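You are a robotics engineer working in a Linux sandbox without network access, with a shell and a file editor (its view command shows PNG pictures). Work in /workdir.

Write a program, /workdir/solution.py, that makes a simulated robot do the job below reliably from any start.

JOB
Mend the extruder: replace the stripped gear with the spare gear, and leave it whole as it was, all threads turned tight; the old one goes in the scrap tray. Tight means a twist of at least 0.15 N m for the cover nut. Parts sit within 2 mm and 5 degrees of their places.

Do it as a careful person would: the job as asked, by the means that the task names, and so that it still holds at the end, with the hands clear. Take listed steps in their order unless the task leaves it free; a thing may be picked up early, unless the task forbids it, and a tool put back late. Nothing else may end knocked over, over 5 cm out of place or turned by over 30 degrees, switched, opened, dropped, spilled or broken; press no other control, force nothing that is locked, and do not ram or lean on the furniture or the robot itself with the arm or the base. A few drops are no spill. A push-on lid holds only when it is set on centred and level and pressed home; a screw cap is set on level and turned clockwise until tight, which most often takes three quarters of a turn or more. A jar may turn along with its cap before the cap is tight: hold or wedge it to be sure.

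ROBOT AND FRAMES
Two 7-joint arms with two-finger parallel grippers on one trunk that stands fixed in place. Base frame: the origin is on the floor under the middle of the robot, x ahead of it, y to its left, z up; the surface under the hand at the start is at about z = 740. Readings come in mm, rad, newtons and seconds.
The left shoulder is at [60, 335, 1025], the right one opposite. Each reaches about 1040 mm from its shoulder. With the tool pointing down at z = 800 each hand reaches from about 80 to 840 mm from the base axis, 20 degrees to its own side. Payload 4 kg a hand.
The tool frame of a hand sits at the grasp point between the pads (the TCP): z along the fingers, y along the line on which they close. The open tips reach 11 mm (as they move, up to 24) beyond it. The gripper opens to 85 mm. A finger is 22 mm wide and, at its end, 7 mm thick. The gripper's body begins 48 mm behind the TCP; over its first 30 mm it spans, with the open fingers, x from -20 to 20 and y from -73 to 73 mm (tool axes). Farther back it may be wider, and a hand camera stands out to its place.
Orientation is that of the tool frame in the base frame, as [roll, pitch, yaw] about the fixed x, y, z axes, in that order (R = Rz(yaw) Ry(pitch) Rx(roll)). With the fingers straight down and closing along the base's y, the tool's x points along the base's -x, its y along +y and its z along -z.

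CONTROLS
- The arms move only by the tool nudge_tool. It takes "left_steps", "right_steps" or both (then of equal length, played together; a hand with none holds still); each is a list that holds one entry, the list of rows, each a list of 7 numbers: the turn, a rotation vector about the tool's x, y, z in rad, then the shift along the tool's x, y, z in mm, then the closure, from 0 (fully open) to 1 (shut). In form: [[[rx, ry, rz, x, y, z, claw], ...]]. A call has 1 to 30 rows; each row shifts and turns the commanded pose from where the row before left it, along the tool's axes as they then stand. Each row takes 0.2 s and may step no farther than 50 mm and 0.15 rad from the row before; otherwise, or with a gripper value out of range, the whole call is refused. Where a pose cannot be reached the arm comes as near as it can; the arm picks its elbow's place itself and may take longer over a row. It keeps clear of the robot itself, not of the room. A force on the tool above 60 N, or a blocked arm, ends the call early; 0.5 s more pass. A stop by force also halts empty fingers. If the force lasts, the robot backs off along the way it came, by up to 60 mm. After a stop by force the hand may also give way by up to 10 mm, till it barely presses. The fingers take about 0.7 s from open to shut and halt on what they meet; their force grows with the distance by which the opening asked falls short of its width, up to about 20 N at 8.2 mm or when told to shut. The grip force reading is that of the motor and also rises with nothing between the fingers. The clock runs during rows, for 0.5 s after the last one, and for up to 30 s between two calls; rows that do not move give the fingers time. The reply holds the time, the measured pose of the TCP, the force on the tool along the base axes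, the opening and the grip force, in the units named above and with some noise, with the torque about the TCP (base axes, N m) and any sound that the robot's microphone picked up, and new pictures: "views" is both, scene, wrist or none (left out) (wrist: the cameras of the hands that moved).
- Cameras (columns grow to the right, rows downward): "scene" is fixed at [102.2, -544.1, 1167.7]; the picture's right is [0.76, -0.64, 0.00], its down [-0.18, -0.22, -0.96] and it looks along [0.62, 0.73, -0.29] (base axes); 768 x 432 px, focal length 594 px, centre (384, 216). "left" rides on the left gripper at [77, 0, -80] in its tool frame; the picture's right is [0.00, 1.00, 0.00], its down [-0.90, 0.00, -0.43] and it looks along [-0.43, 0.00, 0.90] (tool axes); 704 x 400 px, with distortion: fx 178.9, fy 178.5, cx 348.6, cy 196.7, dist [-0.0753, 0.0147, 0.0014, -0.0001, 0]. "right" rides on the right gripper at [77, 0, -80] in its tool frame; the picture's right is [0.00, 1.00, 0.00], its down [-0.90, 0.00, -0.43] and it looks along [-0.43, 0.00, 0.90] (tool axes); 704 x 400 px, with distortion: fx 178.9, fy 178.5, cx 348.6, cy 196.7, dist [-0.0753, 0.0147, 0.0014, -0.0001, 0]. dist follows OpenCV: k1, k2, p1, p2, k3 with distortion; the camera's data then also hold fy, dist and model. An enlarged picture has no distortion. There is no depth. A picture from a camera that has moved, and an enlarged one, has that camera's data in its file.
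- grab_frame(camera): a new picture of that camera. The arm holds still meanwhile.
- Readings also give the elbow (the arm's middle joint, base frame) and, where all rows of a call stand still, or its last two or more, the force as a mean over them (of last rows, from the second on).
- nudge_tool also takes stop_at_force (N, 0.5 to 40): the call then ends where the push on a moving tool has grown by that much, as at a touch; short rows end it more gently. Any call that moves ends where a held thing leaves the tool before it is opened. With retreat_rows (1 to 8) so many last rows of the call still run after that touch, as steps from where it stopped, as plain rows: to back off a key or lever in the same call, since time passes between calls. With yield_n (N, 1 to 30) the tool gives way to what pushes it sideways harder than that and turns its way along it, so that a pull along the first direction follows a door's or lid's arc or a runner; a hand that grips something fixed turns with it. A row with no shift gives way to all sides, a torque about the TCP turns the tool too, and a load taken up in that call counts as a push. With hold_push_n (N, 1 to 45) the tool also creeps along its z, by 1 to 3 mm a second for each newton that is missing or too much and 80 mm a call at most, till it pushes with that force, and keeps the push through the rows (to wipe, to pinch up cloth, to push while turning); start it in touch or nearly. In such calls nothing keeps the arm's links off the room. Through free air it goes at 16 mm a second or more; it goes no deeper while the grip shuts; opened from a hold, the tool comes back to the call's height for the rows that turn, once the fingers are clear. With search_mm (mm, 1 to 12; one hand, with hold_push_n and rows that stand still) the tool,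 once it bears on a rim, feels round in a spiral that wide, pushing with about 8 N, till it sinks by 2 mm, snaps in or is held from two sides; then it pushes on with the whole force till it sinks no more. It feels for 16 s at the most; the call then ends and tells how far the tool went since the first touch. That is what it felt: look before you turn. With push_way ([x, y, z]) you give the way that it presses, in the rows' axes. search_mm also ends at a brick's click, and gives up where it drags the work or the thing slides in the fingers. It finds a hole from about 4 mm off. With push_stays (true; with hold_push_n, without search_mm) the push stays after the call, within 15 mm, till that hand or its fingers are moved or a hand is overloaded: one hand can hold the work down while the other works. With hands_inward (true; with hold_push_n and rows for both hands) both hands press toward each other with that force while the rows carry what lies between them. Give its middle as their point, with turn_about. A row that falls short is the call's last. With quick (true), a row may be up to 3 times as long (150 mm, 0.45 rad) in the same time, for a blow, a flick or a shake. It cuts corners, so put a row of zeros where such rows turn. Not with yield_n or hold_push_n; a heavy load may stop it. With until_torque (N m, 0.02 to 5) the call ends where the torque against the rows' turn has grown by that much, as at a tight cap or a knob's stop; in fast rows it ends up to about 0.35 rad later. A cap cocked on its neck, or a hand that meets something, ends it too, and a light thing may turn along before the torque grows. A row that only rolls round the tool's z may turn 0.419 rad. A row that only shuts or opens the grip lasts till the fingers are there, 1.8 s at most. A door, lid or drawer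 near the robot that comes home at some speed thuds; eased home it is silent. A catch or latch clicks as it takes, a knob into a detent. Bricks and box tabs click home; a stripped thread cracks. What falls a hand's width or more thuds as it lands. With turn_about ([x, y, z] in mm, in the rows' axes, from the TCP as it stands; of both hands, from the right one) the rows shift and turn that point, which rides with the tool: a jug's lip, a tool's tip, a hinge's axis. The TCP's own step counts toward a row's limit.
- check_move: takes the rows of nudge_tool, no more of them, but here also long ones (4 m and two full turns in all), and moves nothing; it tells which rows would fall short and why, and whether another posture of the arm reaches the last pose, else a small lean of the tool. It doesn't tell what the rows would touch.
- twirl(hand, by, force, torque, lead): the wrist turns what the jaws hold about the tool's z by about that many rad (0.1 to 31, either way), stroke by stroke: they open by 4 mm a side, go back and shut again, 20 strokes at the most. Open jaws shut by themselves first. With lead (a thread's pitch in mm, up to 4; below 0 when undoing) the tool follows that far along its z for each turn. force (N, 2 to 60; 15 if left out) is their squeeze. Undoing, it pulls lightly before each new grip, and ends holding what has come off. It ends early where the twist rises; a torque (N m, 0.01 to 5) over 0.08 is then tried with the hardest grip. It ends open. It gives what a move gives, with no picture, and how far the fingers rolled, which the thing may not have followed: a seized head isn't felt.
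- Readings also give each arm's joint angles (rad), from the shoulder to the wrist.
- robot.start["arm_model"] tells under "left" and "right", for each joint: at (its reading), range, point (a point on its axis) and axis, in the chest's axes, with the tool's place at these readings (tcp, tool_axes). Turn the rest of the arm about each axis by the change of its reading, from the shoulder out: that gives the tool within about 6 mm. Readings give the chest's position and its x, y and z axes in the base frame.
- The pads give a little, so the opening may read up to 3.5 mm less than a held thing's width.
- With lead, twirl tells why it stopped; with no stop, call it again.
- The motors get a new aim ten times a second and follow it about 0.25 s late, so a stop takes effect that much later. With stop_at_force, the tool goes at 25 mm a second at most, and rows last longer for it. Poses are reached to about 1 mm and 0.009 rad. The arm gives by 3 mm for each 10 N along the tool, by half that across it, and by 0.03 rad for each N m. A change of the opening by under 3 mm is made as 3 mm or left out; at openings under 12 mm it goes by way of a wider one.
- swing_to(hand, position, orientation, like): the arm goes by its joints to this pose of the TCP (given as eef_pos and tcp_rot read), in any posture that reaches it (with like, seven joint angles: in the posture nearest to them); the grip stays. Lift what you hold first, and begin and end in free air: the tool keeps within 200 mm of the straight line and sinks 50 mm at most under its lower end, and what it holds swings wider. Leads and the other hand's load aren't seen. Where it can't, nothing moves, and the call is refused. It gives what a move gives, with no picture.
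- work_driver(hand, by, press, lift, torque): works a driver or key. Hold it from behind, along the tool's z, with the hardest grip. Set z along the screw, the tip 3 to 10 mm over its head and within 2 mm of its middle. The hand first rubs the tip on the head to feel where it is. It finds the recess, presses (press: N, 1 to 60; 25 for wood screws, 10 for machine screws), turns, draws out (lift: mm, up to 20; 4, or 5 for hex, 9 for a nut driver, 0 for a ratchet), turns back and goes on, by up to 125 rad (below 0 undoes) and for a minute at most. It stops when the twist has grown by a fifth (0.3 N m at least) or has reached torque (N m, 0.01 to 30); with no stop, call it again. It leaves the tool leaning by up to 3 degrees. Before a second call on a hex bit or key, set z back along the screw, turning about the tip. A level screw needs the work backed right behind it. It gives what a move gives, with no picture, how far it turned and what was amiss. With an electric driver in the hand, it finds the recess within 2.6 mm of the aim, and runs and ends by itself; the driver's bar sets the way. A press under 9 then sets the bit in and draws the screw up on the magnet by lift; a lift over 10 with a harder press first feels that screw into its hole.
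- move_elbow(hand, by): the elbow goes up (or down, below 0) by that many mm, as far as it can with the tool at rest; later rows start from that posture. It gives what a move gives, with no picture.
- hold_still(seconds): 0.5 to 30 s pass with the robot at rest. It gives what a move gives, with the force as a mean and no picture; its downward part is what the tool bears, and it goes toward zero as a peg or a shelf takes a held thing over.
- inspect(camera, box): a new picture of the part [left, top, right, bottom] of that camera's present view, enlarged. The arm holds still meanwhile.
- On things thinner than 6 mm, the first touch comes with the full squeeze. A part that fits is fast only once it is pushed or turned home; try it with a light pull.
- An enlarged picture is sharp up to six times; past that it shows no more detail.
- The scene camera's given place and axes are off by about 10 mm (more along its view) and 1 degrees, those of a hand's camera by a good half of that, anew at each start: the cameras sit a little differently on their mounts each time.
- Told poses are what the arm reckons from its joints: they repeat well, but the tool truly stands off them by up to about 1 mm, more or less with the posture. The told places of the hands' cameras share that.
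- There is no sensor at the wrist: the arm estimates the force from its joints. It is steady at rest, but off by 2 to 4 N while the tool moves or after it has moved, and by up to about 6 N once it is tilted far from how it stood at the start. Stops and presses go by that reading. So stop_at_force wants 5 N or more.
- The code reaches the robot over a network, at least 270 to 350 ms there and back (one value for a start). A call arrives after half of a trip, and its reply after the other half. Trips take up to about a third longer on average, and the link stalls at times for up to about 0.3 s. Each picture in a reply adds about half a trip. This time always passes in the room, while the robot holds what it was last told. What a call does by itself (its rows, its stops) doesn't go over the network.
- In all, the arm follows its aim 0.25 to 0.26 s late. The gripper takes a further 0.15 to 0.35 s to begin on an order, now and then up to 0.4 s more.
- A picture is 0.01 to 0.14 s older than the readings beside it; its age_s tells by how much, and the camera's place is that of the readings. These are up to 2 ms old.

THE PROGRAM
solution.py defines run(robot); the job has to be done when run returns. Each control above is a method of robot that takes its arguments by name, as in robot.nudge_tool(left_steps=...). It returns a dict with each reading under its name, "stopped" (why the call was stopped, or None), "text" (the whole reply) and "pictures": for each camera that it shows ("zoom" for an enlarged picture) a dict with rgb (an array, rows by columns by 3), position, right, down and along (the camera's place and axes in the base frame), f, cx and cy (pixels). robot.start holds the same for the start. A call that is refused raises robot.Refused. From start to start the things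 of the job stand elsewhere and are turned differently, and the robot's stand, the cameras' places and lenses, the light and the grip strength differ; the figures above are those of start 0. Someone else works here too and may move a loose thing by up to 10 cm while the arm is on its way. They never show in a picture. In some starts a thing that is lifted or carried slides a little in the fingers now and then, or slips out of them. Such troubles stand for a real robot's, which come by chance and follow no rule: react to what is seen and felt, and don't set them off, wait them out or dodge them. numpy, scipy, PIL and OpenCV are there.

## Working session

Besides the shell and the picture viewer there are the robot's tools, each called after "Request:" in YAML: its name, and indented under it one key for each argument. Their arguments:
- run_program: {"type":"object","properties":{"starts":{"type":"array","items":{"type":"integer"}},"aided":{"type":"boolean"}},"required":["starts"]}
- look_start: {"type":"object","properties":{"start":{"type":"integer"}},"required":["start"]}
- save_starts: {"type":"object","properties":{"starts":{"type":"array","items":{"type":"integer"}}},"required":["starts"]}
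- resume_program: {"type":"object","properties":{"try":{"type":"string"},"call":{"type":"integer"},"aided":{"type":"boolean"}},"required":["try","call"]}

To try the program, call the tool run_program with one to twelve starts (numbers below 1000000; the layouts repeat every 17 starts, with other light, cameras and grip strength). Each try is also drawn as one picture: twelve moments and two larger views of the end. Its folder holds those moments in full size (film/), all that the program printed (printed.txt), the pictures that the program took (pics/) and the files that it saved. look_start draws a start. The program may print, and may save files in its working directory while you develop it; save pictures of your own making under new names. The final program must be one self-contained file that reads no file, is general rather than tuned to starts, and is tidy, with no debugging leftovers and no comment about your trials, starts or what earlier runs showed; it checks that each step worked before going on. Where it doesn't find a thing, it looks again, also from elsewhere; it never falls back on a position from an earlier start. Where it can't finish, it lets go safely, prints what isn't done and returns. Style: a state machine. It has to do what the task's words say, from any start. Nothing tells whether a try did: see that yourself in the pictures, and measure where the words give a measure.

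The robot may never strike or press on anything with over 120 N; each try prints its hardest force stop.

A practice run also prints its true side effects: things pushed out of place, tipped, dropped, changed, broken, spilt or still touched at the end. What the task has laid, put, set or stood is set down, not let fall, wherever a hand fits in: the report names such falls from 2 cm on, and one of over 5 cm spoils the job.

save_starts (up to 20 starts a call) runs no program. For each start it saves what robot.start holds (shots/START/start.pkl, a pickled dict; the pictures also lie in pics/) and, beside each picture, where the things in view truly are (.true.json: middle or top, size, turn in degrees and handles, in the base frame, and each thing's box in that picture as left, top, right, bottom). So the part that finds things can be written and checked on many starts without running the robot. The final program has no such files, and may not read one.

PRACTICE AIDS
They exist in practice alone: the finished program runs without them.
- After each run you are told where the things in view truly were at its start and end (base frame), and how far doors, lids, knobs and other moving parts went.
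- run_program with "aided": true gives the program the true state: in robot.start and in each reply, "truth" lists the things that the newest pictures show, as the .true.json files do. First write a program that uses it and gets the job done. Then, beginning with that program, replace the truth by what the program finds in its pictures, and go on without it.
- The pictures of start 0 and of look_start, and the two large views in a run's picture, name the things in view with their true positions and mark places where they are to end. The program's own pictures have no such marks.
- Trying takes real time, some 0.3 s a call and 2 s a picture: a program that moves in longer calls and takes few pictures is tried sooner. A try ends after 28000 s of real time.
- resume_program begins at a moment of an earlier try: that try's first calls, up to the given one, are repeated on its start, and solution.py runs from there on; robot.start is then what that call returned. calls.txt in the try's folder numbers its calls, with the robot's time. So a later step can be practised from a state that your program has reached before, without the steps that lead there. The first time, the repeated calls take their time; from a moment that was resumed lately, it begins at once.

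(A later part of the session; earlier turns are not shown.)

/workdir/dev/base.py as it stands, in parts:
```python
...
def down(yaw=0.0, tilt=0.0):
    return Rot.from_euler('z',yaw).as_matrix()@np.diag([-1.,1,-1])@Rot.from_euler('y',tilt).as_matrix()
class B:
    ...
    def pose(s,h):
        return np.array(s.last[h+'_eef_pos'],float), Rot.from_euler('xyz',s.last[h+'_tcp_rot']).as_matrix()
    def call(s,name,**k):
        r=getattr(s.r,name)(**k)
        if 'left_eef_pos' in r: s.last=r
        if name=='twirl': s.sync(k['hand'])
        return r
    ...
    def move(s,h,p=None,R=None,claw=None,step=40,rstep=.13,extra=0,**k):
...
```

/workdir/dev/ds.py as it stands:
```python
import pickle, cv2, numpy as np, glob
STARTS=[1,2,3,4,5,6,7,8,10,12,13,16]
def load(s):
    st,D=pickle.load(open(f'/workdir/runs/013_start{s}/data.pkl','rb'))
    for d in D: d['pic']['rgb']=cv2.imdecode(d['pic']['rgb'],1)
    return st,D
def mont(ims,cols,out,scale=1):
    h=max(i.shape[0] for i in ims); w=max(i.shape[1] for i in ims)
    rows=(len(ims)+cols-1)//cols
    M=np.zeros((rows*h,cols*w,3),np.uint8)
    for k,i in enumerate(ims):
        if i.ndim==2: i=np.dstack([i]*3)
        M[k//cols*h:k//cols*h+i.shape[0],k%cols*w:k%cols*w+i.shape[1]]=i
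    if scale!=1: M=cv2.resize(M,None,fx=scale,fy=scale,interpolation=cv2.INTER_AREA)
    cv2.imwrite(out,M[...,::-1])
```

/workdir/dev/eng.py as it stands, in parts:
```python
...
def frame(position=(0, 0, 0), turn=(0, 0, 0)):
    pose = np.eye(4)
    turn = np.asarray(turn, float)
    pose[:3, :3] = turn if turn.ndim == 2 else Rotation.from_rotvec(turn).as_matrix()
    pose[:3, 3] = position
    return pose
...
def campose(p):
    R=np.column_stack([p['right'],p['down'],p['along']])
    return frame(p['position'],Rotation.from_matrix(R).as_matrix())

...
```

View /workdir/dev/m.png

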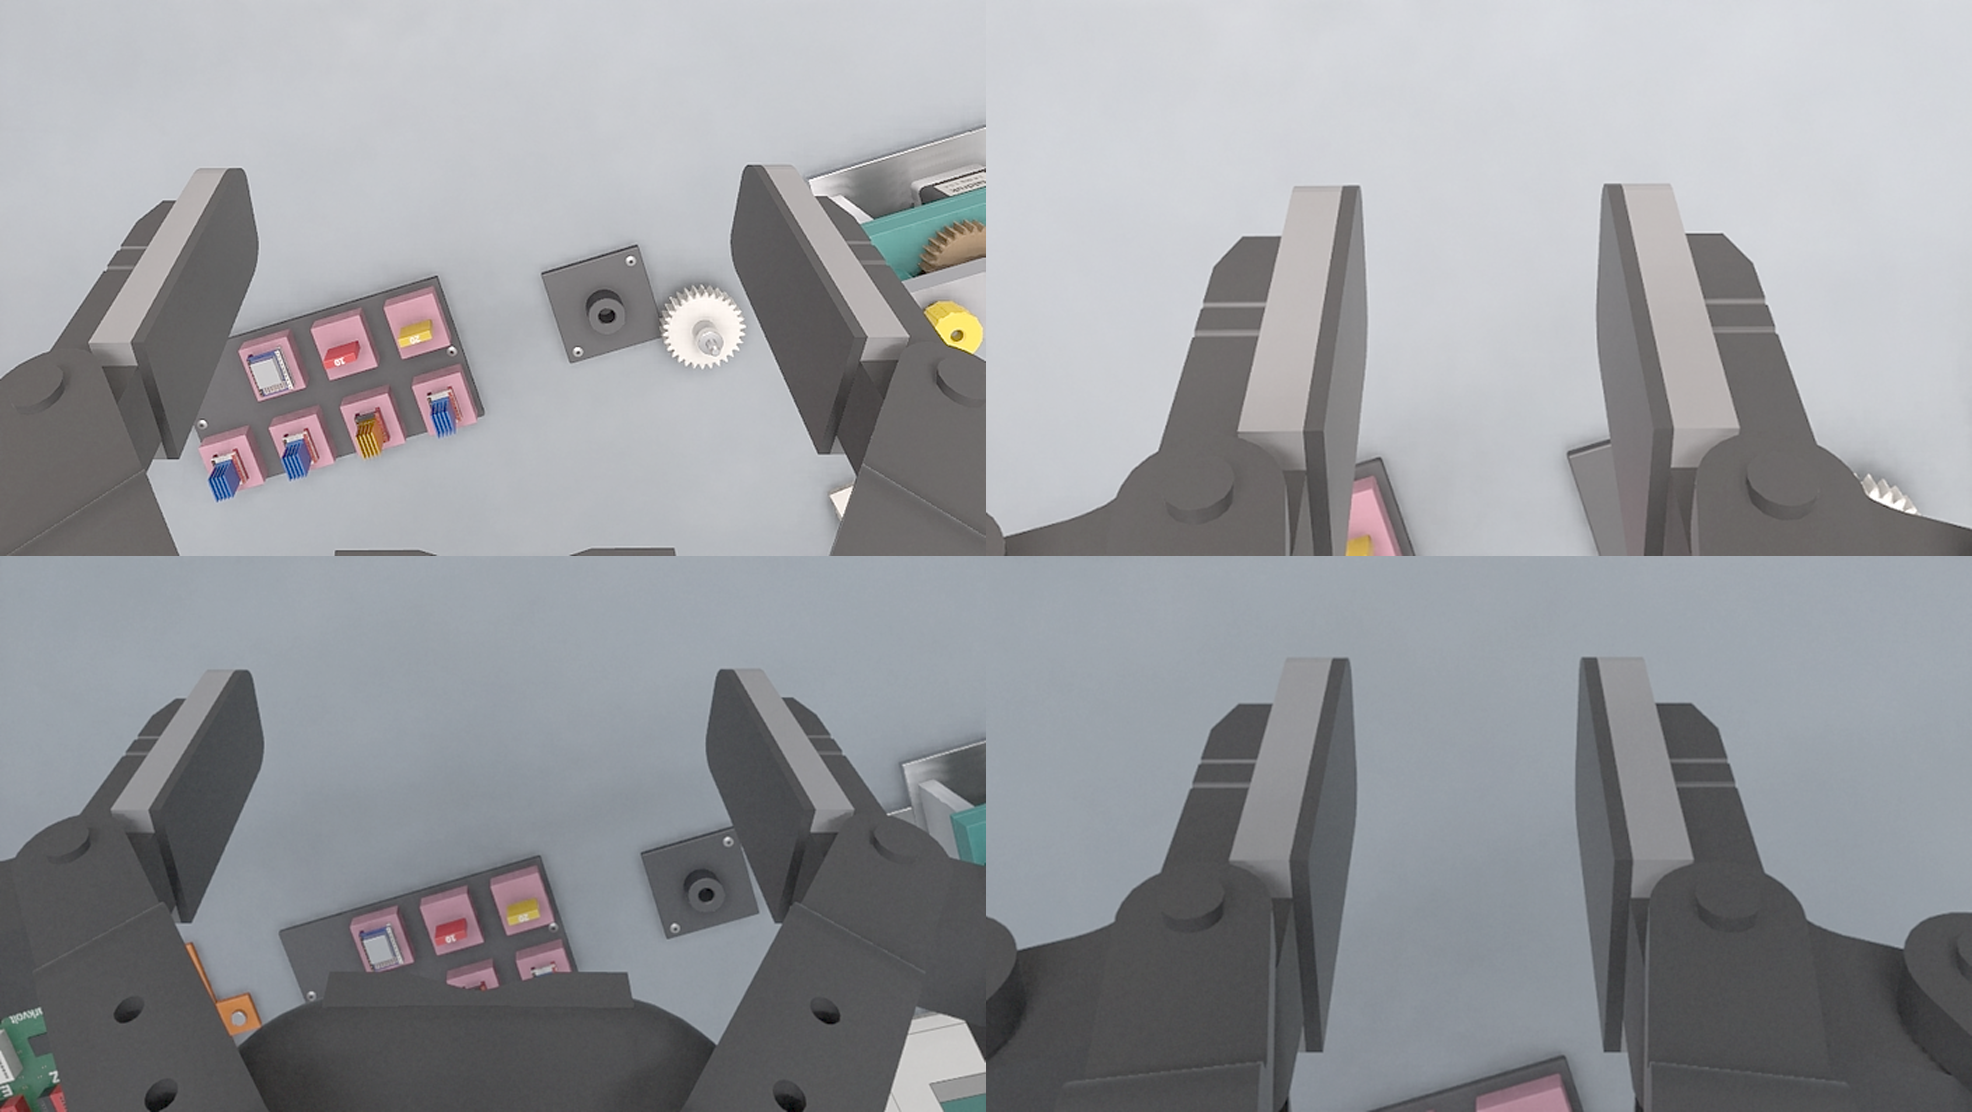

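```bash
cd /workdir/dev; cat > b.py <<'E'
from ds import *
from eng import *
np.set_printoptions(precision=2,suppress=True,linewidth=170)
a=np.arctan2(.43,.903)
MN=frame([77,0,-80.5],np.array([[0,1,0],[-np.cos(a),0,-np.sin(a)],[-np.sin(a),0,np.cos(a)]]).T)
for s in (1,4,12):
    st,D=load(s)
    for d in D:
        T=frame(*d['pose']); C=campose(d['pic']); N=T@MN
        print(s,d['hand'],d['tag'],C[:3,3]-N[:3,3],1000*Rotation.from_matrix(C[:3,:3]@N[:3,:3].T).as_rotvec())
E
python b.py
sed -i 's/v=View(d\[.pic.\],C,C@inv(M0),d\[.width.\])/v=View(d["pic"],C,frame(*d["pose"]),d["width"])/; s/    M0=inv(T0)@campose.*/    a=np.arctan2(.43,.903); M0=frame([77,0,-80.5],np.array([[0,1,0],[-np.cos(a),0,-np.sin(a)],[-np.sin(a),0,np.cos(a)]]).T)/' a.py; python a.py
```

```text
1 left open [-0.12  0.71  0.34] [-0.54  0.74 -1.36]
1 left narrow [-0.22  0.71  0.44] [-0.57  0.89 -1.36]
1 left overA [-0.04  0.37  0.35] [0.15 1.07 0.05]
1 right open [-1.63  0.23  0.04] [-0.7   1.   -1.05]
1 right narrow [-1.63  0.33  0.14] [-0.66  0.83 -1.14]
1 right overA [-1.29 -0.09 -0.2 ] [ 1.43 -0.08  0.01]
1 right overAz [-1.39 -0.09 -0.1 ] [ 1.76 -0.47 -0.12]
1 right view0 [-1.7  -0.05 -0.2 ] [-0.1  -2.06 -0.04]
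1 right view1 [-1.45 -0.75  0.05] [-0.35  0.8   2.57]
1 right view2 [-1.77 -0.03  0.15] [-0.07  0.78  2.21]
1 right view3 [-1.7  -0.   -0.01] [-0.16  3.06 -2.69]
1 right view4 [-1.18  0.03  0.39] [-1.38 -0.51 -3.54]
1 right view5 [-0.2   0.07  0.48] [-0.7 -0.4  1.4]
1 right spare [-1.46  0.11  0.44] [ 0.3   0.62 -0.13]
4 left open [ 0.16 -0.33  0.39] [ 1.33 -2.5  -1.87]
4 left narrow [ 0.16 -0.33  0.29] [ 1.23 -2.26 -1.83]
4 left overA [ 0.48 -0.6   0.3 ] [ 1.16 -1.14 -0.91]
4 right open [ 1.6  -0.05  0.04] [ 0.23 -1.57 -2.05]
4 right narrow [1.7  0.15 0.04] [ 0.22 -1.71 -2.09]
4 right overA [ 1.27 -0.77 -0.1 ] [ 1.31 -0.11 -1.14]
4 right overAz [ 1.37 -0.37 -0.3 ] [ 1.22 -0.13 -0.67]
4 right view0 [ 1.14  0.07 -0.05] [-1.02 -3.07 -0.56]
4 right view1 [ 1.59 -0.23  0.2 ] [ 0.12 -0.16  0.96]
4 right view2 [1.33 0.41 0.11] [ 0.81  0.09 -0.85]
4 right view3 [1.37 0.13 0.1 ] [ 0.66 -0.53 -1.12]
4 right view4 [1.78 0.38 0.43] [-0.33 -0.91 -3.91]
4 right view5 [2.3  0.46 0.28] [ 0.83 -0.47 -2.88]
4 right spare [ 1.75 -0.21  0.15] [ 0.81 -1.1  -1.13]
12 left open [0.61 0.5  0.44] [ 0.86 -2.19 -0.17]
12 left narrow [0.8  0.66 0.54] [ 0.27 -0.38 -0.13]
12 left overA [0.19 0.82 0.19] [-0.41 -2.58  0.08]
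12 right open [-0.53  1.53  0.34] [ 1.16 -1.83  1.31]
12 right narrow [-0.53  1.53  0.24] [ 1.14 -1.92  1.26]
12 right overA [-0.75  1.23  0.79] [ 4.07 -4.4  -0.2 ]
12 right overAz [-0.85  1.43  0.89] [ 4.78 -4.82  0.  ]
12 right view0 [-0.17  1.16 -0.24] [ 1.11 -3.1   0.2 ]
12 right view1 [-0.33  1.35  0.15] [-0.46 -0.74 -0.39]
12 right view2 [-0.76  1.4   0.33] [-0.08 -2.14  2.47]
12 right view3 [-0.75  1.91  0.1 ] [-0.02 -1.12  3.39]
12 right view4 [0.02 1.79 0.45] [-0.83 -0.44 -1.53]
12 right view5 [0.   1.43 0.38] [ 2.08 -1.03 -0.54]
12 right spare [0.55 1.2  0.84] [2.51 1.58 1.12]
1 right [ 77.    0.  -80.5] f 178.9 dcam [-1.39 -0.45 -3.8   0.9   0.18  0.61] dnut [-0.25 -0.1   0.52] rh [11.22  4.49] rms 0.6
2 right [ 77.    0.  -80.5] f 178.9 dcam [-6.33 -5.59 -6.78  0.49 -0.43 -0.03] dnut [ 0.21 -0.4   2.16] rh [11.2   4.53] rms 0.5
3 right [ 77.    0.  -80.5] f 178.9 dcam [ 0.47  1.13 -0.32 -0.74  1.07 -0.83] dnut [-0.14 -0.57  3.39] rh [11.14  4.54] rms 0.8
4 right [ 77.    0.  -80.5] f 178.9 dcam [ 5.44  2.83 14.35  0.26 -0.92 -0.12] dnut [0.28 0.41 0.89] rh [11.17  4.56] rms 0.92
5 right [ 77.    0.  -80.5] f 178.9 dcam [-3.62  2.84  7.18 -0.6   0.82 -0.42] dnut [-0.31 -0.16 -0.3 ] rh [11.2   4.49] rms 0.83
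6 right [ 77.    0.  -80.5] f 178.9 dcam [-4.65 -0.77  6.68  0.39  0.94  0.15] dnut [-0.88 -0.66  3.92] rh [11.24  4.51] rms 0.77
7 left [ 77.    0.  -80.5] f 178.9 dcam [ 2.13  3.01 21.06 -1.68  0.17  0.17] dnut [-0.41  0.58  1.81] rh [11.11  4.62] rms 0.77
8 right [ 77.    0.  -80.5] f 178.9 dcam [  2.22   5.9  -13.29  -0.57  -0.93   0.28] dnut [ 0.04 -0.15  2.17] rh [11.15  4.55] rms 0.73
10 left [ 77.    0.  -80.5] f 178.9 dcam [ 3.13  2.16  1.51  1.9  -0.27 -0.23] dnut [-0.31  0.37  5.47] rh [11.14  4.63] rms 0.81
12 right [ 77.    0.  -80.5] f 178.9 dcam [-0.29  5.89  0.7   0.12 -1.   -0.81] dnut [0.07 0.13 3.65] rh [11.17  4.57] rms 0.6
13 right [ 77.    0.  -80.5] f 178.9 dcam [-0.87  1.24  4.26  0.94  0.09 -0.27] dnut [-0.01 -0.31 -0.18] rh [11.25  4.47] rms 0.76
16 right [ 77.    0.  -80.5] f 178.9 dcam [-3.35 -0.75 -6.03 -0.04  0.21  0.13] dnut [0.09 0.9  2.53] rh [11.16  4.56] rms 0.79
```

```bash
cd /workdir/dev; cat > b.py <<'E'
from ds import *
from eng import *
np.set_printoptions(precision=2,suppress=True,linewidth=170)
a=np.arctan2(.43,.903)
MN=frame([77,0,-80.5],np.array([[0,1,0],[-np.cos(a),0,-np.sin(a)],[-np.sin(a),0,np.cos(a)]]).T)
for s in (1,4,12):
    for st in (load(s)[0],pickle.load(open(f'../shots/{s}/start.pkl','rb'))):
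        for h in ('left','right'):
            T=frame(st[h+'_eef_pos'],Rotation.from_euler('xyz',st[h+'_tcp_rot']).as_matrix()); C=campose(st['pictures'][h]); N=T@MN
            print(s,h,st[h+'_eef_pos'],C[:3,3]-N[:3,3],1000*Rotation.from_matrix(C[:3,:3]@N[:3,:3].T).as_rotvec())
print(st['arm_model']['left']); print(st.keys())
E
python b.py
cd ..; cp solution.py dev/collect1.py; cp dev/base.py solution.py; cat >> solution.py <<'E'
def run(robot):
    b=B(robot); a=np.arctan2(.43,.903)
    Mp=np.array([77,0,-80.5]); MR=np.array([[0,1,0],[-np.cos(a),0,-np.sin(a)],[-np.sin(a),0,np.cos(a)]]).T
    h='right'
    def cmp(tag,pic):
        p,R=b.pose(h); C=np.column_stack([pic['right'],pic['down'],pic['along']])
        print(tag,'tool-cmd',p-b.cmd[h][0],1000*Rot.from_matrix(R@b.cmd[h][1].T).as_rotvec(),'cam-tool',pic['position']-p-R@Mp,1000*Rot.from_matrix(C@(R@MR).T).as_rotvec())
    for p,yaw,tilt in (([580,-100,900],0,0),([580,-100,900],-1.5,0),([510,-100,890],0,-.5),([450,-50,800],0,0),([680,-100,900],0,0)):
        r=b.move(h,p,down(yaw,tilt),views='wrist'); cmp('a',r['pictures'][h])
        b.call('hold_still',seconds=.5); r=b.call('grab_frame',camera=h); cmp('b',r['pictures'][h])
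        r=b.move(h,extra=8,views='wrist'); cmp('c',r['pictures'][h])
    print(list(b.call('grab_frame',camera=h)))
E
```

```text
1 left [445.3, 115.0, 1070.2] [-0.1  0.6  0.1] [-0.21  0.81  1.09]
1 right [415.0, -198.6, 1122.3] [-1.8   0.36  0.2 ] [-0.69  0.05  0.27]
1 left [445.3, 115.0, 1070.2] [-0.1  0.6  0.1] [-0.21  0.81  1.09]
1 right [415.0, -198.6, 1122.3] [-1.8   0.36  0.2 ] [-0.69  0.05  0.27]
4 left [443.9, 119.9, 1095.5] [ 0.4  -0.68  0.2 ] [ 1.89 -0.53  0.08]
4 right [422.9, -179.7, 1108.6] [1.78 0.27 0.28] [ 0.43 -1.06 -0.52]
4 left [443.9, 119.9, 1095.5] [ 0.4  -0.68  0.2 ] [ 1.89 -0.53  0.08]
4 right [422.9, -179.7, 1108.6] [1.78 0.27 0.28] [ 0.43 -1.06 -0.52]
12 left [497.5, 219.9, 1055.0] [0.4  0.15 0.4 ] [ 0.23 -0.98  1.24]
12 right [473.5, -267.4, 1053.1] [-0.34  1.38  0.25] [ 1.98 -1.3   0.35]
12 left [497.5, 219.9, 1055.0] [0.4  0.15 0.4 ] [ 0.23 -0.98  1.24]
12 right [473.5, -267.4, 1053.1] [-0.34  1.38  0.25] [ 1.98 -1.3   0.35]
{'at': [-0.13387, 0.40369, -0.57788, 1.39103, 0.21991, 1.41197, 2.69758], 'range': [[-3.05433, 3.05433], [-2.19911, 2.19911], [-3.05433, 3.05433], [0.03491, 2.53073], [-3.05433, 3.05433], [-2.04204, 2.04204], [-3.05433, 3.05433]], 'point': [[60.0, 330.0, -128.4], [59.3, 335.3, 0.0], [140.3, 352.7, 193.5], [219.8, 358.0, 388.3], [403.3, 264.3, 356.5], [497.8, 219.4, 339.6], [497.6, 219.4, 172.2]], 'axis': [[0.0, 0.0, -1.0], [-0.1334, 0.9911, 0.0], [0.3893, 0.0524, 0.9196], [0.3862, 0.8971, -0.2146], [0.8924, -0.4222, -0.1592], [0.4278, 0.9039, 0.0008], [-0.0006, 0.0012, -1.0]], 'slides': [False, False, False, False, False, False, False], 'tcp': [497.5, 219.6, 30.1], 'tool_axes': [[-1.0, -0.0019, 0.0006], [-0.0019, 1.0, 0.0012], [-0.0006, 0.0012, -1.0]]}
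dict_keys(['stopped', 'text', 'clock', 'left_eef_pos', 'left_tcp_rot', 'left_contact_force', 'left_ft_torque', 'left_width', 'left_gripper_force', 'left_joint angles', 'left_elbow', 'right_eef_pos', 'right_tcp_rot', 'right_contact_force', 'right_ft_torque', 'right_width', 'right_gripper_force', 'right_joint angles', 'right_elbow', 'chest position', 'chest axes', 'pictures', 'arm_model'])
```

Request:
run_program:
  starts: [1]
  aided: true

```text
start 1: the program ran to its end; ended at 38 s after 21 calls; force stops 0; side effects: ex nut1 is still touched; picture: runs/014_start1/film.png
truly, at the start (base frame, mm): spare gear middle [605.0, -215.0, 759.0], turned 43.0 degrees; extruder cover middle [581.0, -76.0, 825.0], turned -90.0 degrees; cover nut middle [581.0, -31.0, 837.0], turned -90.0 degrees; cover nut middle [581.0, -121.0, 837.0], turned -90.0 degrees; stripped gear middle [581.0, -86.0, 808.0], turned -84.0 degrees; scrap tray top [561.0, 58.0, 744.0], turned 88.0 degrees; scrap tray middle [561.0, 58.0, 749.0], turned -92.0 degrees; yellow fuse middle [555.0, -374.0, 756.0], turned -90.0 degrees; extruder leaflet middle [813.0, 52.0, 873.0], turned -83.0 degrees; blue motor driver middle [607.0, -374.0, 759.0], turned -90.0 degrees; red fuse middle [555.0, -419.0, 756.0], turned -90.0 degrees
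truly, at the end (base frame, mm): spare gear middle [605.0, -215.0, 759.0], turned 43.0 degrees; extruder cover middle [581.0, -76.0, 825.0], turned -90.0 degrees; cover nut middle [581.0, -31.0, 837.0], turned -78.0 degrees; cover nut middle [581.0, -121.0, 837.0], turned -91.0 degrees; stripped gear middle [581.0, -86.0, 808.0], turned -84.0 degrees; scrap tray top [561.0, 58.0, 744.0], turned 88.0 degrees; scrap tray middle [561.0, 58.0, 749.0], turned -92.0 degrees; extruder leaflet middle [813.0, 52.0, 873.0], turned -83.0 degrees; yellow fuse middle [555.0, -374.0, 756.0], turned -90.0 degrees; blue motor driver middle [607.0, -374.0, 759.0], turned -90.0 degrees; red fuse middle [555.0, -419.0, 756.0], turned -90.0 degrees; gold motor driver middle [607.0, -419.0, 759.0], turned -90.0 degrees; wireless module middle [555.0, -464.0, 754.0], turned -90.0 degrees; blue motor driver middle [607.0, -464.0, 759.0], turned -90.0 degrees; blue motor driver middle [607.0, -509.0, 759.0], turned -90.0 degrees
a tool-cmd [ 0.   0.1 -0.5] [-0.41  2.    0.41] cam-tool [-1.46  0.4   0.25] [-0.08  1.    0.17]
b tool-cmd [-0.5 -0.4  0. ] [ 1.59 -2.    0.41] cam-tool [-1.34  0.36  0.55] [-0.69  2.05  0.06]
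c tool-cmd [-0.5 -0.3 -0.1] [1.59 0.   0.41] cam-tool [-1.5   0.26  0.5 ] [-0.71  0.05  0.1 ]
a tool-cmd [-0.4  0.1  0.4] [-2.74 -3.8  -0.59] cam-tool [-1.59  0.37  0.03] [-0.94  1.52 -0.48]
b tool-cmd [-0.3 -0.1  0.2] [-3.73 -3.87  2.41] cam-tool [-1.66  0.41  0.21] [-0.05  1.49 -0.67]
c tool-cmd [-0.3 -0.1  0.2] [-3.73 -3.87  2.41] cam-tool [-1.66  0.31  0.21] [-0.16  1.49 -0.67]
a tool-cmd [-0.7  0.1 -0.4] [-3.14 -3.01  1.87] cam-tool [-1.13  0.19  0.39] [0.36 0.89 0.25]
b tool-cmd [-0.2 -0.1 -0.4] [-1.4  -2.   -0.17] cam-tool [-1.27  0.33  0.28] [-0.31  0.52 -0.32]
c tool-cmd [ 0.   0.  -0.4] [-1.4  -2.   -0.17] cam-tool [-1.47  0.33  0.28] [-0.24  0.46 -0.26]
a tool-cmd [-1.  -0.2  0.1] [ 5.59 -2.   -0.4 ] cam-tool [-1.44  0.42  0.16] [-1.27  0.7   1.02]
b tool-cmd [-0.9 -0.3  0.1] [ 5.59 -4.   -0.4 ] cam-tool [-1.38  0.42  0.21] [-1.1   1.94  0.52]
c tool-cmd [-1.  -0.4  0.1] [ 5.59 -2.   -0.4 ] cam-tool [-1.44  0.52  0.06] [-1.11 -0.06  0.52]
a tool-cmd [0. 0. 0.] [0. 0. 0.] cam-tool [-1.79  0.41 -0.05] [-1.09 -0.76  0.5 ]
b tool-cmd [ 0.   0.2 -0.4] [-8.42 -6.01  3.15] cam-tool [-1.98  0.18  0.11] [-0.    0.39 -0.15]
c tool-cmd [ 0.   0.2 -0.4] [-8.42 -6.01  3.15] cam-tool [-1.98  0.18  0.11] [ 0.15  0.34 -0.24]
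['stopped', 'text', 'taken', 'truth', 'pictures']
```

```bash
cd /workdir/dev; cat > eng.py <<'E'
import cv2
import numpy as np
from numpy.linalg import inv, norm
from scipy.spatial.transform import Rotation

X, Y, Z = np.eye(3)
BRIGHT = (1 / 3, 1 / 3, 1 / 3)
YELLOW = (.5, .5, -1)

def frame(position=(0, 0, 0), turn=(0, 0, 0)):
    pose = np.eye(4)
    turn = np.asarray(turn, float)
    pose[:3, :3] = turn if turn.ndim == 2 else Rotation.from_rotvec(turn).as_matrix()
    pose[:3, 3] = position
    return pose

def apply(pose, points):
    return np.asarray(points, float) @ pose[:3, :3].T + pose[:3, 3]

def campose(p):
    R=np.column_stack([p['right'],p['down'],p['along']])
    return frame(p['position'],Rotation.from_matrix(R).as_matrix())

class View:
    def __init__(s,pic,pose,tool,width):
        s.rgb=pic['rgb'].astype(np.float32); s.pose=pose; s.tool=tool; s.width=width
        s.f=np.array([pic['f'],pic.get('fy',pic['f'])]); s.c=np.array([pic['cx'],pic['cy']])
        s.dist=pic.get('dist'); s.size=np.array(s.rgb.shape[1::-1]); s.cache={}
    def pixels(s,P):
        q=apply(inv(s.pose),P)
        return q[...,:2]/np.maximum(q[...,2:],1)*s.f+s.c
    def slopes(s,tint,blur):
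        if (tint,blur) not in s.cache:
            c=cv2.GaussianBlur(s.rgb@np.float32(tint),(0,0),blur)
            g=np.dstack([cv2.Sobel(c,-1,1,0),cv2.Sobel(c,-1,0,1)])*(blur+.6)*2.5/8
            s.cache[tint,blur]=g/(2*np.median(norm(g,axis=2))+.04*np.median(s.rgb))
        return s.cache[tint,blur]
    def shows(s,P):
        uv=s.pixels(P)
        return ((uv>3)&(uv<s.size-4)).all(-1)

def sample(img,uv):
    uv=uv.astype(np.float32)
    return cv2.remap(img,uv[...,0],uv[...,1],cv2.INTER_LINEAR)

def chain(points,sign,spacing=None,closed=False):
    a=np.asarray(points,float); b=np.roll(a,-1,0)
    if not closed: a,b=a[:-1],b[:-1]
    out=[]
    for p,q in zip(a,b):
        n=1 if spacing is None else max(1,int(norm(q-p)/spacing))
        out+=[[*(p+(q-p)*(i+.5)/n),*((q-p)/norm(q-p)),sign] for i in range(n)]
    return np.array(out)
def circle(r,z,n=48,x=0,y=0):
    a=np.arange(n)*2*np.pi/n
    return np.column_stack([x+r*np.cos(a),y+r*np.sin(a),np.full(n,z)])
def silhouette(P,eye,spacing):
    d=-eye/norm(eye); u=np.cross(d,X if abs(d[0])<.9 else Y); u/=norm(u); v=np.cross(d,u)
    Q=P-eye; xy=np.column_stack([Q@u,Q@v])/(Q@d)[:,None]
    k=cv2.convexHull((xy*1000).astype(np.float32),returnPoints=False,clockwise=True).ravel()
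    return chain(P[k],1,spacing,True)
def nut_edges(eye,view,r=11.17,h=4.55):
    return silhouette(np.vstack([circle(r,h),circle(r,-h)]),eye,1.3)

def moved(pose,twists,points):
    """points (N,3) of a body at pose after each twist (H,6: shift and turn in own axes) -> H,N,3"""
    R=pose[:3,:3]@Rotation.from_rotvec(twists[:,3:]).as_matrix()
    return points@R.transpose(0,2,1)+apply(pose,twists[:,:3])[:,None]

def visible_edges(views,model,pose):
    out=[]
    for v in views:
        E=model(apply(inv(pose),v.pose[:3,3]),v)
        E=E[v.shows(apply(pose,E[:,:3]))]
        if len(E)==0: continue
        t=v.pixels(apply(pose,E[:,:3]+.1*E[:,3:6]))-v.pixels(apply(pose,E[:,:3]))
        n=t[:,::-1]*[1,-1]/(norm(t,axis=1,keepdims=True)+1e-9)
        out.append((v,E[:,:3],n,E[:,6]))
    return out
def contrast(v,tint,blur,uv,n,sign):
    g=(sample(v.slopes(tint,blur),uv)*n).sum(-1)
    return np.where(sign==0,abs(g),g*sign)

def fit(views,model,tint,pose,spans,coarse=True):
    """spans (k,6): each row a twist as far as the pose may be off"""
    spans=np.asarray(spans,float); k=len(spans); rng=np.random.default_rng(0); start=pose
    def at(x):
        t=x@spans; return start@frame(t[:3],t[3:])
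    x=np.zeros(k)
    if coarse:
        tries=rng.uniform(-1,1,(4000,k))
        for blur in (4,2.5,1.5):
            edges=visible_edges(views,model,at(x)); score=np.zeros(len(tries)); pace=np.full(k,1e-6)
            for v,P,n,sign in edges:
                st=1+len(P)//200; P,n,sign=P[::st],n[::st],sign[::st]
                g=contrast(v,tint,blur,v.pixels(moved(start,tries@spans,P)),n,sign)
                score+=st*(g/(1+abs(g))).sum(1)
                uv=v.pixels(moved(start,np.vstack([x,x+np.eye(k)*.01])@spans,P))
                pace=np.maximum(pace,100*norm(uv[1:]-uv[0],axis=2).mean(1))
            best=tries[np.argsort(-score)[:25]]; x=best[0]
            tries=np.clip(np.repeat(best,60,0)+rng.normal(size=(1500,k))*np.minimum(blur/pace,.4),-1.1,1.1); tries[::60]=best
    for reach in (4,3,2.5,2,2,2):
        rows=[];misses=[];weights=[]
        for v,P,n,sign in visible_edges(views,model,at(x)):
            uv=v.pixels(moved(start,np.vstack([x,x+np.eye(k)*.01])@spans,P))
            s=np.arange(-reach-.5,reach+.6,.5)
            g=contrast(v,tint,1,uv[0]+s[:,None,None]*n,n,sign)
            j=g.argmax(0); peak=(j>0)&(j<len(s)-1); j=j.clip(1,len(s)-2); i=np.arange(len(j))
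            a,b,c=g[j-1,i],g[j,i],g[j+1,i]
            misses.append(s[j]+.25*(a-c)/np.minimum(a-2*b+c,-1e-6)*peak)
            weights.append(peak*b.clip(0)**2/(1+b**2))
            rows.append(100*((uv[1:]-uv[0])*n).sum(-1).T)
        if not rows: return pose,0.
        J,miss,w=np.vstack(rows),np.concatenate(misses),np.concatenate(weights)
        step=np.zeros(k)
        for _ in range(4):
            u=w/(1+((miss-J@step)/(reach/2.5))**2)
            step=np.linalg.solve(J.T*u@J+4*np.eye(k),J.T*u@miss-4*x)
        x=x+step
    fit.last=(J,miss-J@step,w)
    return at(x),float(np.mean((w>.3)&(abs(miss-J@step)<1.3)))

def draw(v,model,pose,scale=1):
    im=cv2.resize((255*(v.rgb/255)**.7).astype(np.uint8),None,fx=scale,fy=scale,interpolation=cv2.INTER_CUBIC)
    for vv,P,n,sign in visible_edges([v],model,pose):
        for (a,b),nn,sg in zip((v.pixels(apply(pose,P))+.5)*scale-.5,n,sign):
            cv2.circle(im,(int(a*16),int(b*16)),14,{1:(255,0,0),-1:(0,90,255),0:(0,255,0)}[int(sg)],-1,cv2.LINE_AA,4)
            if sg: cv2.line(im,(int(a*16),int(b*16)),(int((a+nn[0]*4*sg)*16),int((b+nn[1]*4*sg)*16)),(255,255,0),1,cv2.LINE_AA,4)
    return im
a_=np.arctan2(.43,.903)
MN=frame([77,0,-80.5],np.array([[0,1,0],[-np.cos(a_),0,-np.sin(a_)],[-np.sin(a_),0,np.cos(a_)]]).T)
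E
cat > fing.py <<'E'
from ds import *
from eng import *
np.set_printoptions(precision=2,suppress=True,linewidth=170)
# half-width, gap, rubber, plate, length, tip open, tip narrow, corner x, corner z
G=np.array([11,0,1.8,7.3,37.5,11,23.5,1,1,0.])
def pad_edges(width,G):
    hw,gap,t1,t2,L,tipo,tipn,cx,cz,gapo=G
    tip=tipo if width>60 else tipn; y=width/2+(gapo if width>60 else gap); base=tip-L
    out=[]
    for s in (1,-1):
        def line(a,b,sign,sp=1.5):
            out.append(chain(np.array([a,b])*[1,s,1],sign*s,sp))
        line((hw,y+t1,base+1),(hw,y+t1,tip-6),1)
        line((hw,y+t2,base+1),(hw,y+t2,tip-15),-1)
        line((hw,y+t1+.5,base),(hw,y+t2-.5,base),-1,.7)
        line((hw-cx,y+.5,tip-cz),(hw-cx,y+t2-.5,tip-cz),0,.7)
        line((hw-6,y,tip),(-hw+6,y,tip),1)
        line((-hw,y,tip-6),(-hw,y,base+2),1)
    return np.vstack(out)
if __name__=='__main__':
    M=pickle.load(open('mounts.pkl','rb')); ims=[]
    for s in (1,8):
        st,D=load(s); h,M0,M1=M[s]
        for d in D:
            if d['hand']==h and d['tag'] in('open','narrow'):
                v=View(d['pic'],M1,None,d['width'])
                ims.append(draw(v,lambda e,v:pad_edges(v.width,G),np.eye(4),1.4))
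    mont(ims,2,'m.png')
E
python fing.py
```

```text
(no output)
```

View /workdir/dev/m.png

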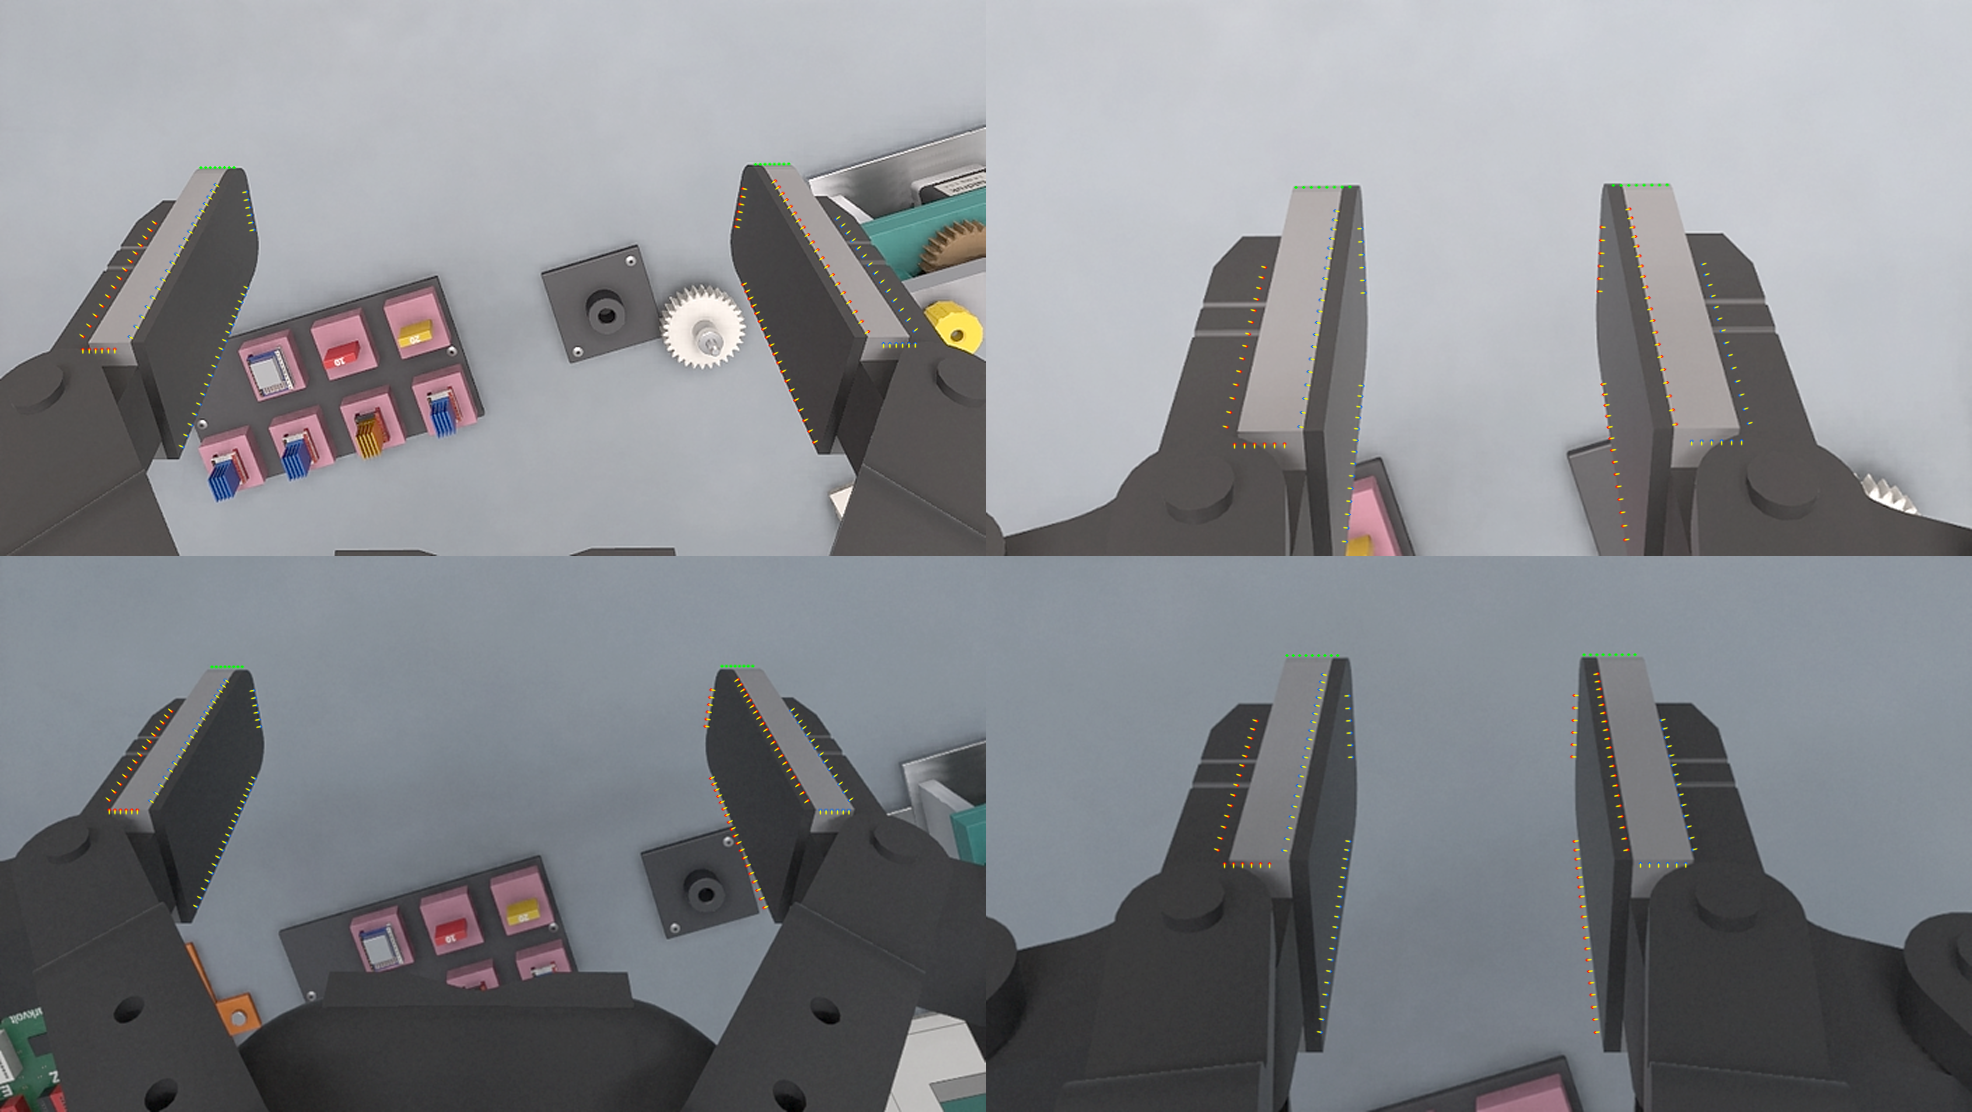

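```bash
cd /workdir/dev; cat >> ds.py <<'E'
def tools(D):
    """tool pose of each picture: camera-implied, less that hand's steady offset"""
    from eng import frame,campose,MN,inv
    off={d['hand']:(campose(d['pic'])@inv(MN))[:3,3]-d['pose'][0] for d in D if d['tag']=='narrow'}
    for d in D:
        T=campose(d['pic'])@inv(MN); T[:3,3]-=off[d['hand']]; d['tool']=T
E
cat > c.py <<'E'
from fing import *
from scipy.optimize import least_squares
from scipy.sparse import lil_matrix
M=pickle.load(open('mounts.pkl','rb'))
S=[s for s in STARTS if s!=7]; data={}
for s in S:
    st,D=load(s); tools(D); h,_,M1=M[s]
    nuts=[np.array(t['centre'],float)+[0,0,2.5] for t in st['truth'] if 'cover nut' in t['name'] and 'centre' in t]
    F=[View(d['pic'],M1,None,d['width']) for d in D if d['hand']==h and d['tag'] in('open','narrow')]
    V=[View(d['pic'],None,d['tool'],d['width']) for d in D if d['tag'].startswith('view')]
    for v in F: v.slopes(BRIGHT,1); v.rgb=None if 0 else v.rgb.astype(np.uint8)
    for v in V: v.slopes(YELLOW,1); v.rgb=v.rgb.astype(np.uint8)
    data[s]=(M1,nuts,F,V)
G=np.array([11,0.1,1.8,6.4,36.7,11,23.5,1,1,0.1]); x=np.concatenate([G,[11.17,4.55],np.zeros(9*len(S))]); x0=x.copy()
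def assoc(v,tint,P,n,sign,reach):
    uv=v.pixels(P); s=np.arange(-reach-.5,reach+.6,.5)
    g=contrast(v,tint,1,uv+s[:,None,None]*n,n,sign)
    j=g.argmax(0); peak=(j>0)&(j<len(s)-1); j=j.clip(1,len(s)-2); i=np.arange(len(j))
    a,b,c=g[j-1,i],g[j,i],g[j+1,i]
    return uv+n*(s[j]+.25*(a-c)/np.minimum(a-2*b+c,-1e-6)*peak)[:,None],peak*b.clip(0)**2/(1+b**2),contrast(v,tint,1,(uv+n*s[j][:,None])[None],n,np.ones(len(n)))[0]
def setm(x,k,s):
    p=x[12+9*k:21+9*k]; M1,nuts,F,V=data[s]; m=M1@frame(p[:3],p[3:6]/100)
    for v in F: v.pose=m
    for v in V: v.pose=v.tool@m
    return p[6:9]
def normals(v,P,T):
    t=v.pixels(P+.1*T)-v.pixels(P); return t[:,::-1]*[1,-1]/norm(t,axis=1,keepdims=True)
def lin(w):
    E=pad_edges(w,G); return E,np.array([(padfix(w,G+np.eye(10)[i]*1e-4,E)-E[:,:3])*1e4 for i in range(10)])
def padfix(w,g,E):
    e=pad_edges(w,g); assert len(e)==len(E); return e[:,:3]
G+=np.array([1,1,3,7,11,13,17,19,23,29])*1e-3
for it,reach in enumerate([9,7,5,3,2.5,2]):
    obs=[]; sg=0
    for k,s in enumerate(S):
        dn=setm(x,k,s); M1,nuts,F,V=data[s]
        for v in F:
            E,dE=lin(v.width); P=E[:,:3]+np.tensordot(x[:10]-G,dE,1); n=normals(v,P,E[:,3:6])
            q,w,g=assoc(v,BRIGHT,P,n,E[:,6]*0,reach); w*=v.shows(P); sg=sg+np.sign(g)*E[:,6]
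            obs.append((k,s,v,('f',E[:,:3],dE),q,n,np.sqrt(w)))
        for v in V:
            for c in nuts:
                E=nut_edges(v.pose[:3,3]-c-dn,v,*x[10:12]); P=E[:,:3]+c+dn; n=normals(v,P,E[:,3:6])
                q,w,g=assoc(v,YELLOW,P,n,E[:,6]*0,reach); w*=v.shows(P)
                if k==0 and it==5: print('nut sign',np.sign(g).mean())
                obs.append((k,s,v,('n',c,E[:,:3]/[x[10],x[10],x[11]]),q,n,np.sqrt(w)*.6))
    def res(x):
        dn=[setm(x,k,s) for k,s in enumerate(S)]; r=[]
        for k,s,v,o,q,n,w in obs:
            P=o[1]+np.tensordot(x[:10]-G,o[2],1) if o[0]=='f' else o[1]+dn[k]+o[2]*[x[10],x[10],x[11]]
            r.append(((v.pixels(P)-q)*n).sum(1)*w)
        return np.concatenate(r+[np.ravel(dn)*1.5,(x[:10]-x0[:10])*[10,.1,.1,.1,.1,.1,.1,.1,1,.1]])
    for _ in range(3):
        r=res(x); J=np.array([(res(x+np.eye(len(x))[i]*1e-4)-r)*1e4 for i in range(len(x))]).T if _==0 else J
        u=1/(1+(r/(reach/2.5))**2); u[-3*len(S)-10:]=1
        x=x-np.linalg.solve(J.T*u@J+1e-6*np.eye(len(x)),J.T*u@r)
    print(it,x[:12],np.median(abs(r)))
print(sg.astype(int))
print(x[12:].reshape(-1,9))
r=res(x); i=0; rf=[];rn=[]
for o in obs:
    (rf if o[3][0]=='f' else rn).append(np.median(abs(r[i:i+len(o[-1])]))); i+=len(o[-1])
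print(np.array(rf),np.mean(rn)/.6)
pickle.dump({s:data[s][2][0].pose for s in S},open('mounts2.pkl','wb'))
E
time python c.py
```

```text
0 [11.    0.05  1.56  6.6  37.43 10.32 23.26  1.03  1.67  0.06 11.12  4.56] 0.3362933349456421
1 [10.98  0.04  1.56  6.6  37.72 10.19 23.29  1.17  1.66  0.02 11.17  4.56] 0.3207004837114729
2 [10.97  0.03  1.57  6.6  37.63 10.14 23.19  1.1   1.76  0.01 11.17  4.55] 0.30713200895166337
3 [10.96  0.02  1.57  6.61 37.52 10.16 23.13  0.86  2.05  0.01 11.18  4.54] 0.2927276473302974
4 [10.96  0.02  1.57  6.61 37.51 10.18 23.14  0.84  2.08  0.01 11.18  4.55] 0.2861304684136305
nut sign 1.0
nut sign 1.0
nut sign 1.0
nut sign 1.0
nut sign 1.0
nut sign 1.0
nut sign 1.0
nut sign 1.0
nut sign 0.85
nut sign 1.0
nut sign 1.0
nut sign 1.0
5 [10.96  0.02  1.57  6.61 37.51 10.18 23.14  0.86  2.05  0.01 11.18  4.54] 0.27727837450789805
[-22 -22 -22 -22 -22 -22 -22 -22 -22 -22 -22 -22 -22 -22 -22 -22 -22 -22 -22 -21 -22 -22 -22 -22 -22 -22 -22 -22 -22 -22 -22 -22 -14 -18 -22 -21 -21   0   0   0   0   0
   0   0 -22 -22 -22 -22 -22 -22 -22 -22 -22 -22 -22 -22 -22 -22 -22 -22 -21 -19 -19 -16 -17 -16 -14 -13 -12 -21 -21 -22 -22 -22 -22 -22 -22 -22 -22 -22 -22 -22 -22 -22
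 -22 -22 -22 -22 -21 -21 -21 -21 -21 -21 -22 -22 -22 -22 -22 -22 -22 -19 -21 -21 -21 -21   0   0   0   0   0   0   0 -22 -22 -22 -22 -22 -22 -22 -22 -22 -22 -22 -22 -22
 -22 -20 -18 -19 -19 -19 -18 -17 -15 -14 -13 -12]
[[-0.14  0.5  -2.03 -0.05  0.09 -0.02 -0.18 -0.25  0.29]
 [ 0.54 -0.31 -0.39 -0.2  -0.35 -0.13  0.03 -0.37  0.21]
 [-0.19 -0.07  0.55  0.39  0.04  0.12 -0.2  -0.32  0.01]
 [-0.58  0.62 -2.39 -0.34  0.38 -0.1  -0.12  0.55  0.92]
 [ 0.29  1.95 -3.61  0.21 -0.19  0.16 -0.29 -0.44  1.29]
 [ 1.4  -1.42  1.19 -0.58 -0.67 -0.07 -0.23 -0.77  0.55]
 [-0.88  0.98 -0.59  0.52  0.33 -0.03 -0.14 -0.24  0.21]
 [ 0.04 -1.    1.83  0.12  0.12  0.12  0.02  0.3   0.91]
 [-1.   -0.19  0.49  0.24  0.64 -0.04  0.23  0.02  0.43]
 [-0.25  0.24 -1.54 -0.67  0.19  0.12  0.32 -0.47 -0.03]
 [-0.55  0.53 -0.82  0.32  0.2   0.17 -0.02  1.2   0.53]]
[0.15 0.08 0.21 0.35 0.16 0.25 0.24 0.88 0.13 0.39 0.26 0.27 0.19 0.15 0.13 0.08 0.23 0.13 0.2  0.73 0.18 0.24] 0.5237109624504398
real	0m6.641s
user	0m7.148s
sys	0m0.352s
```

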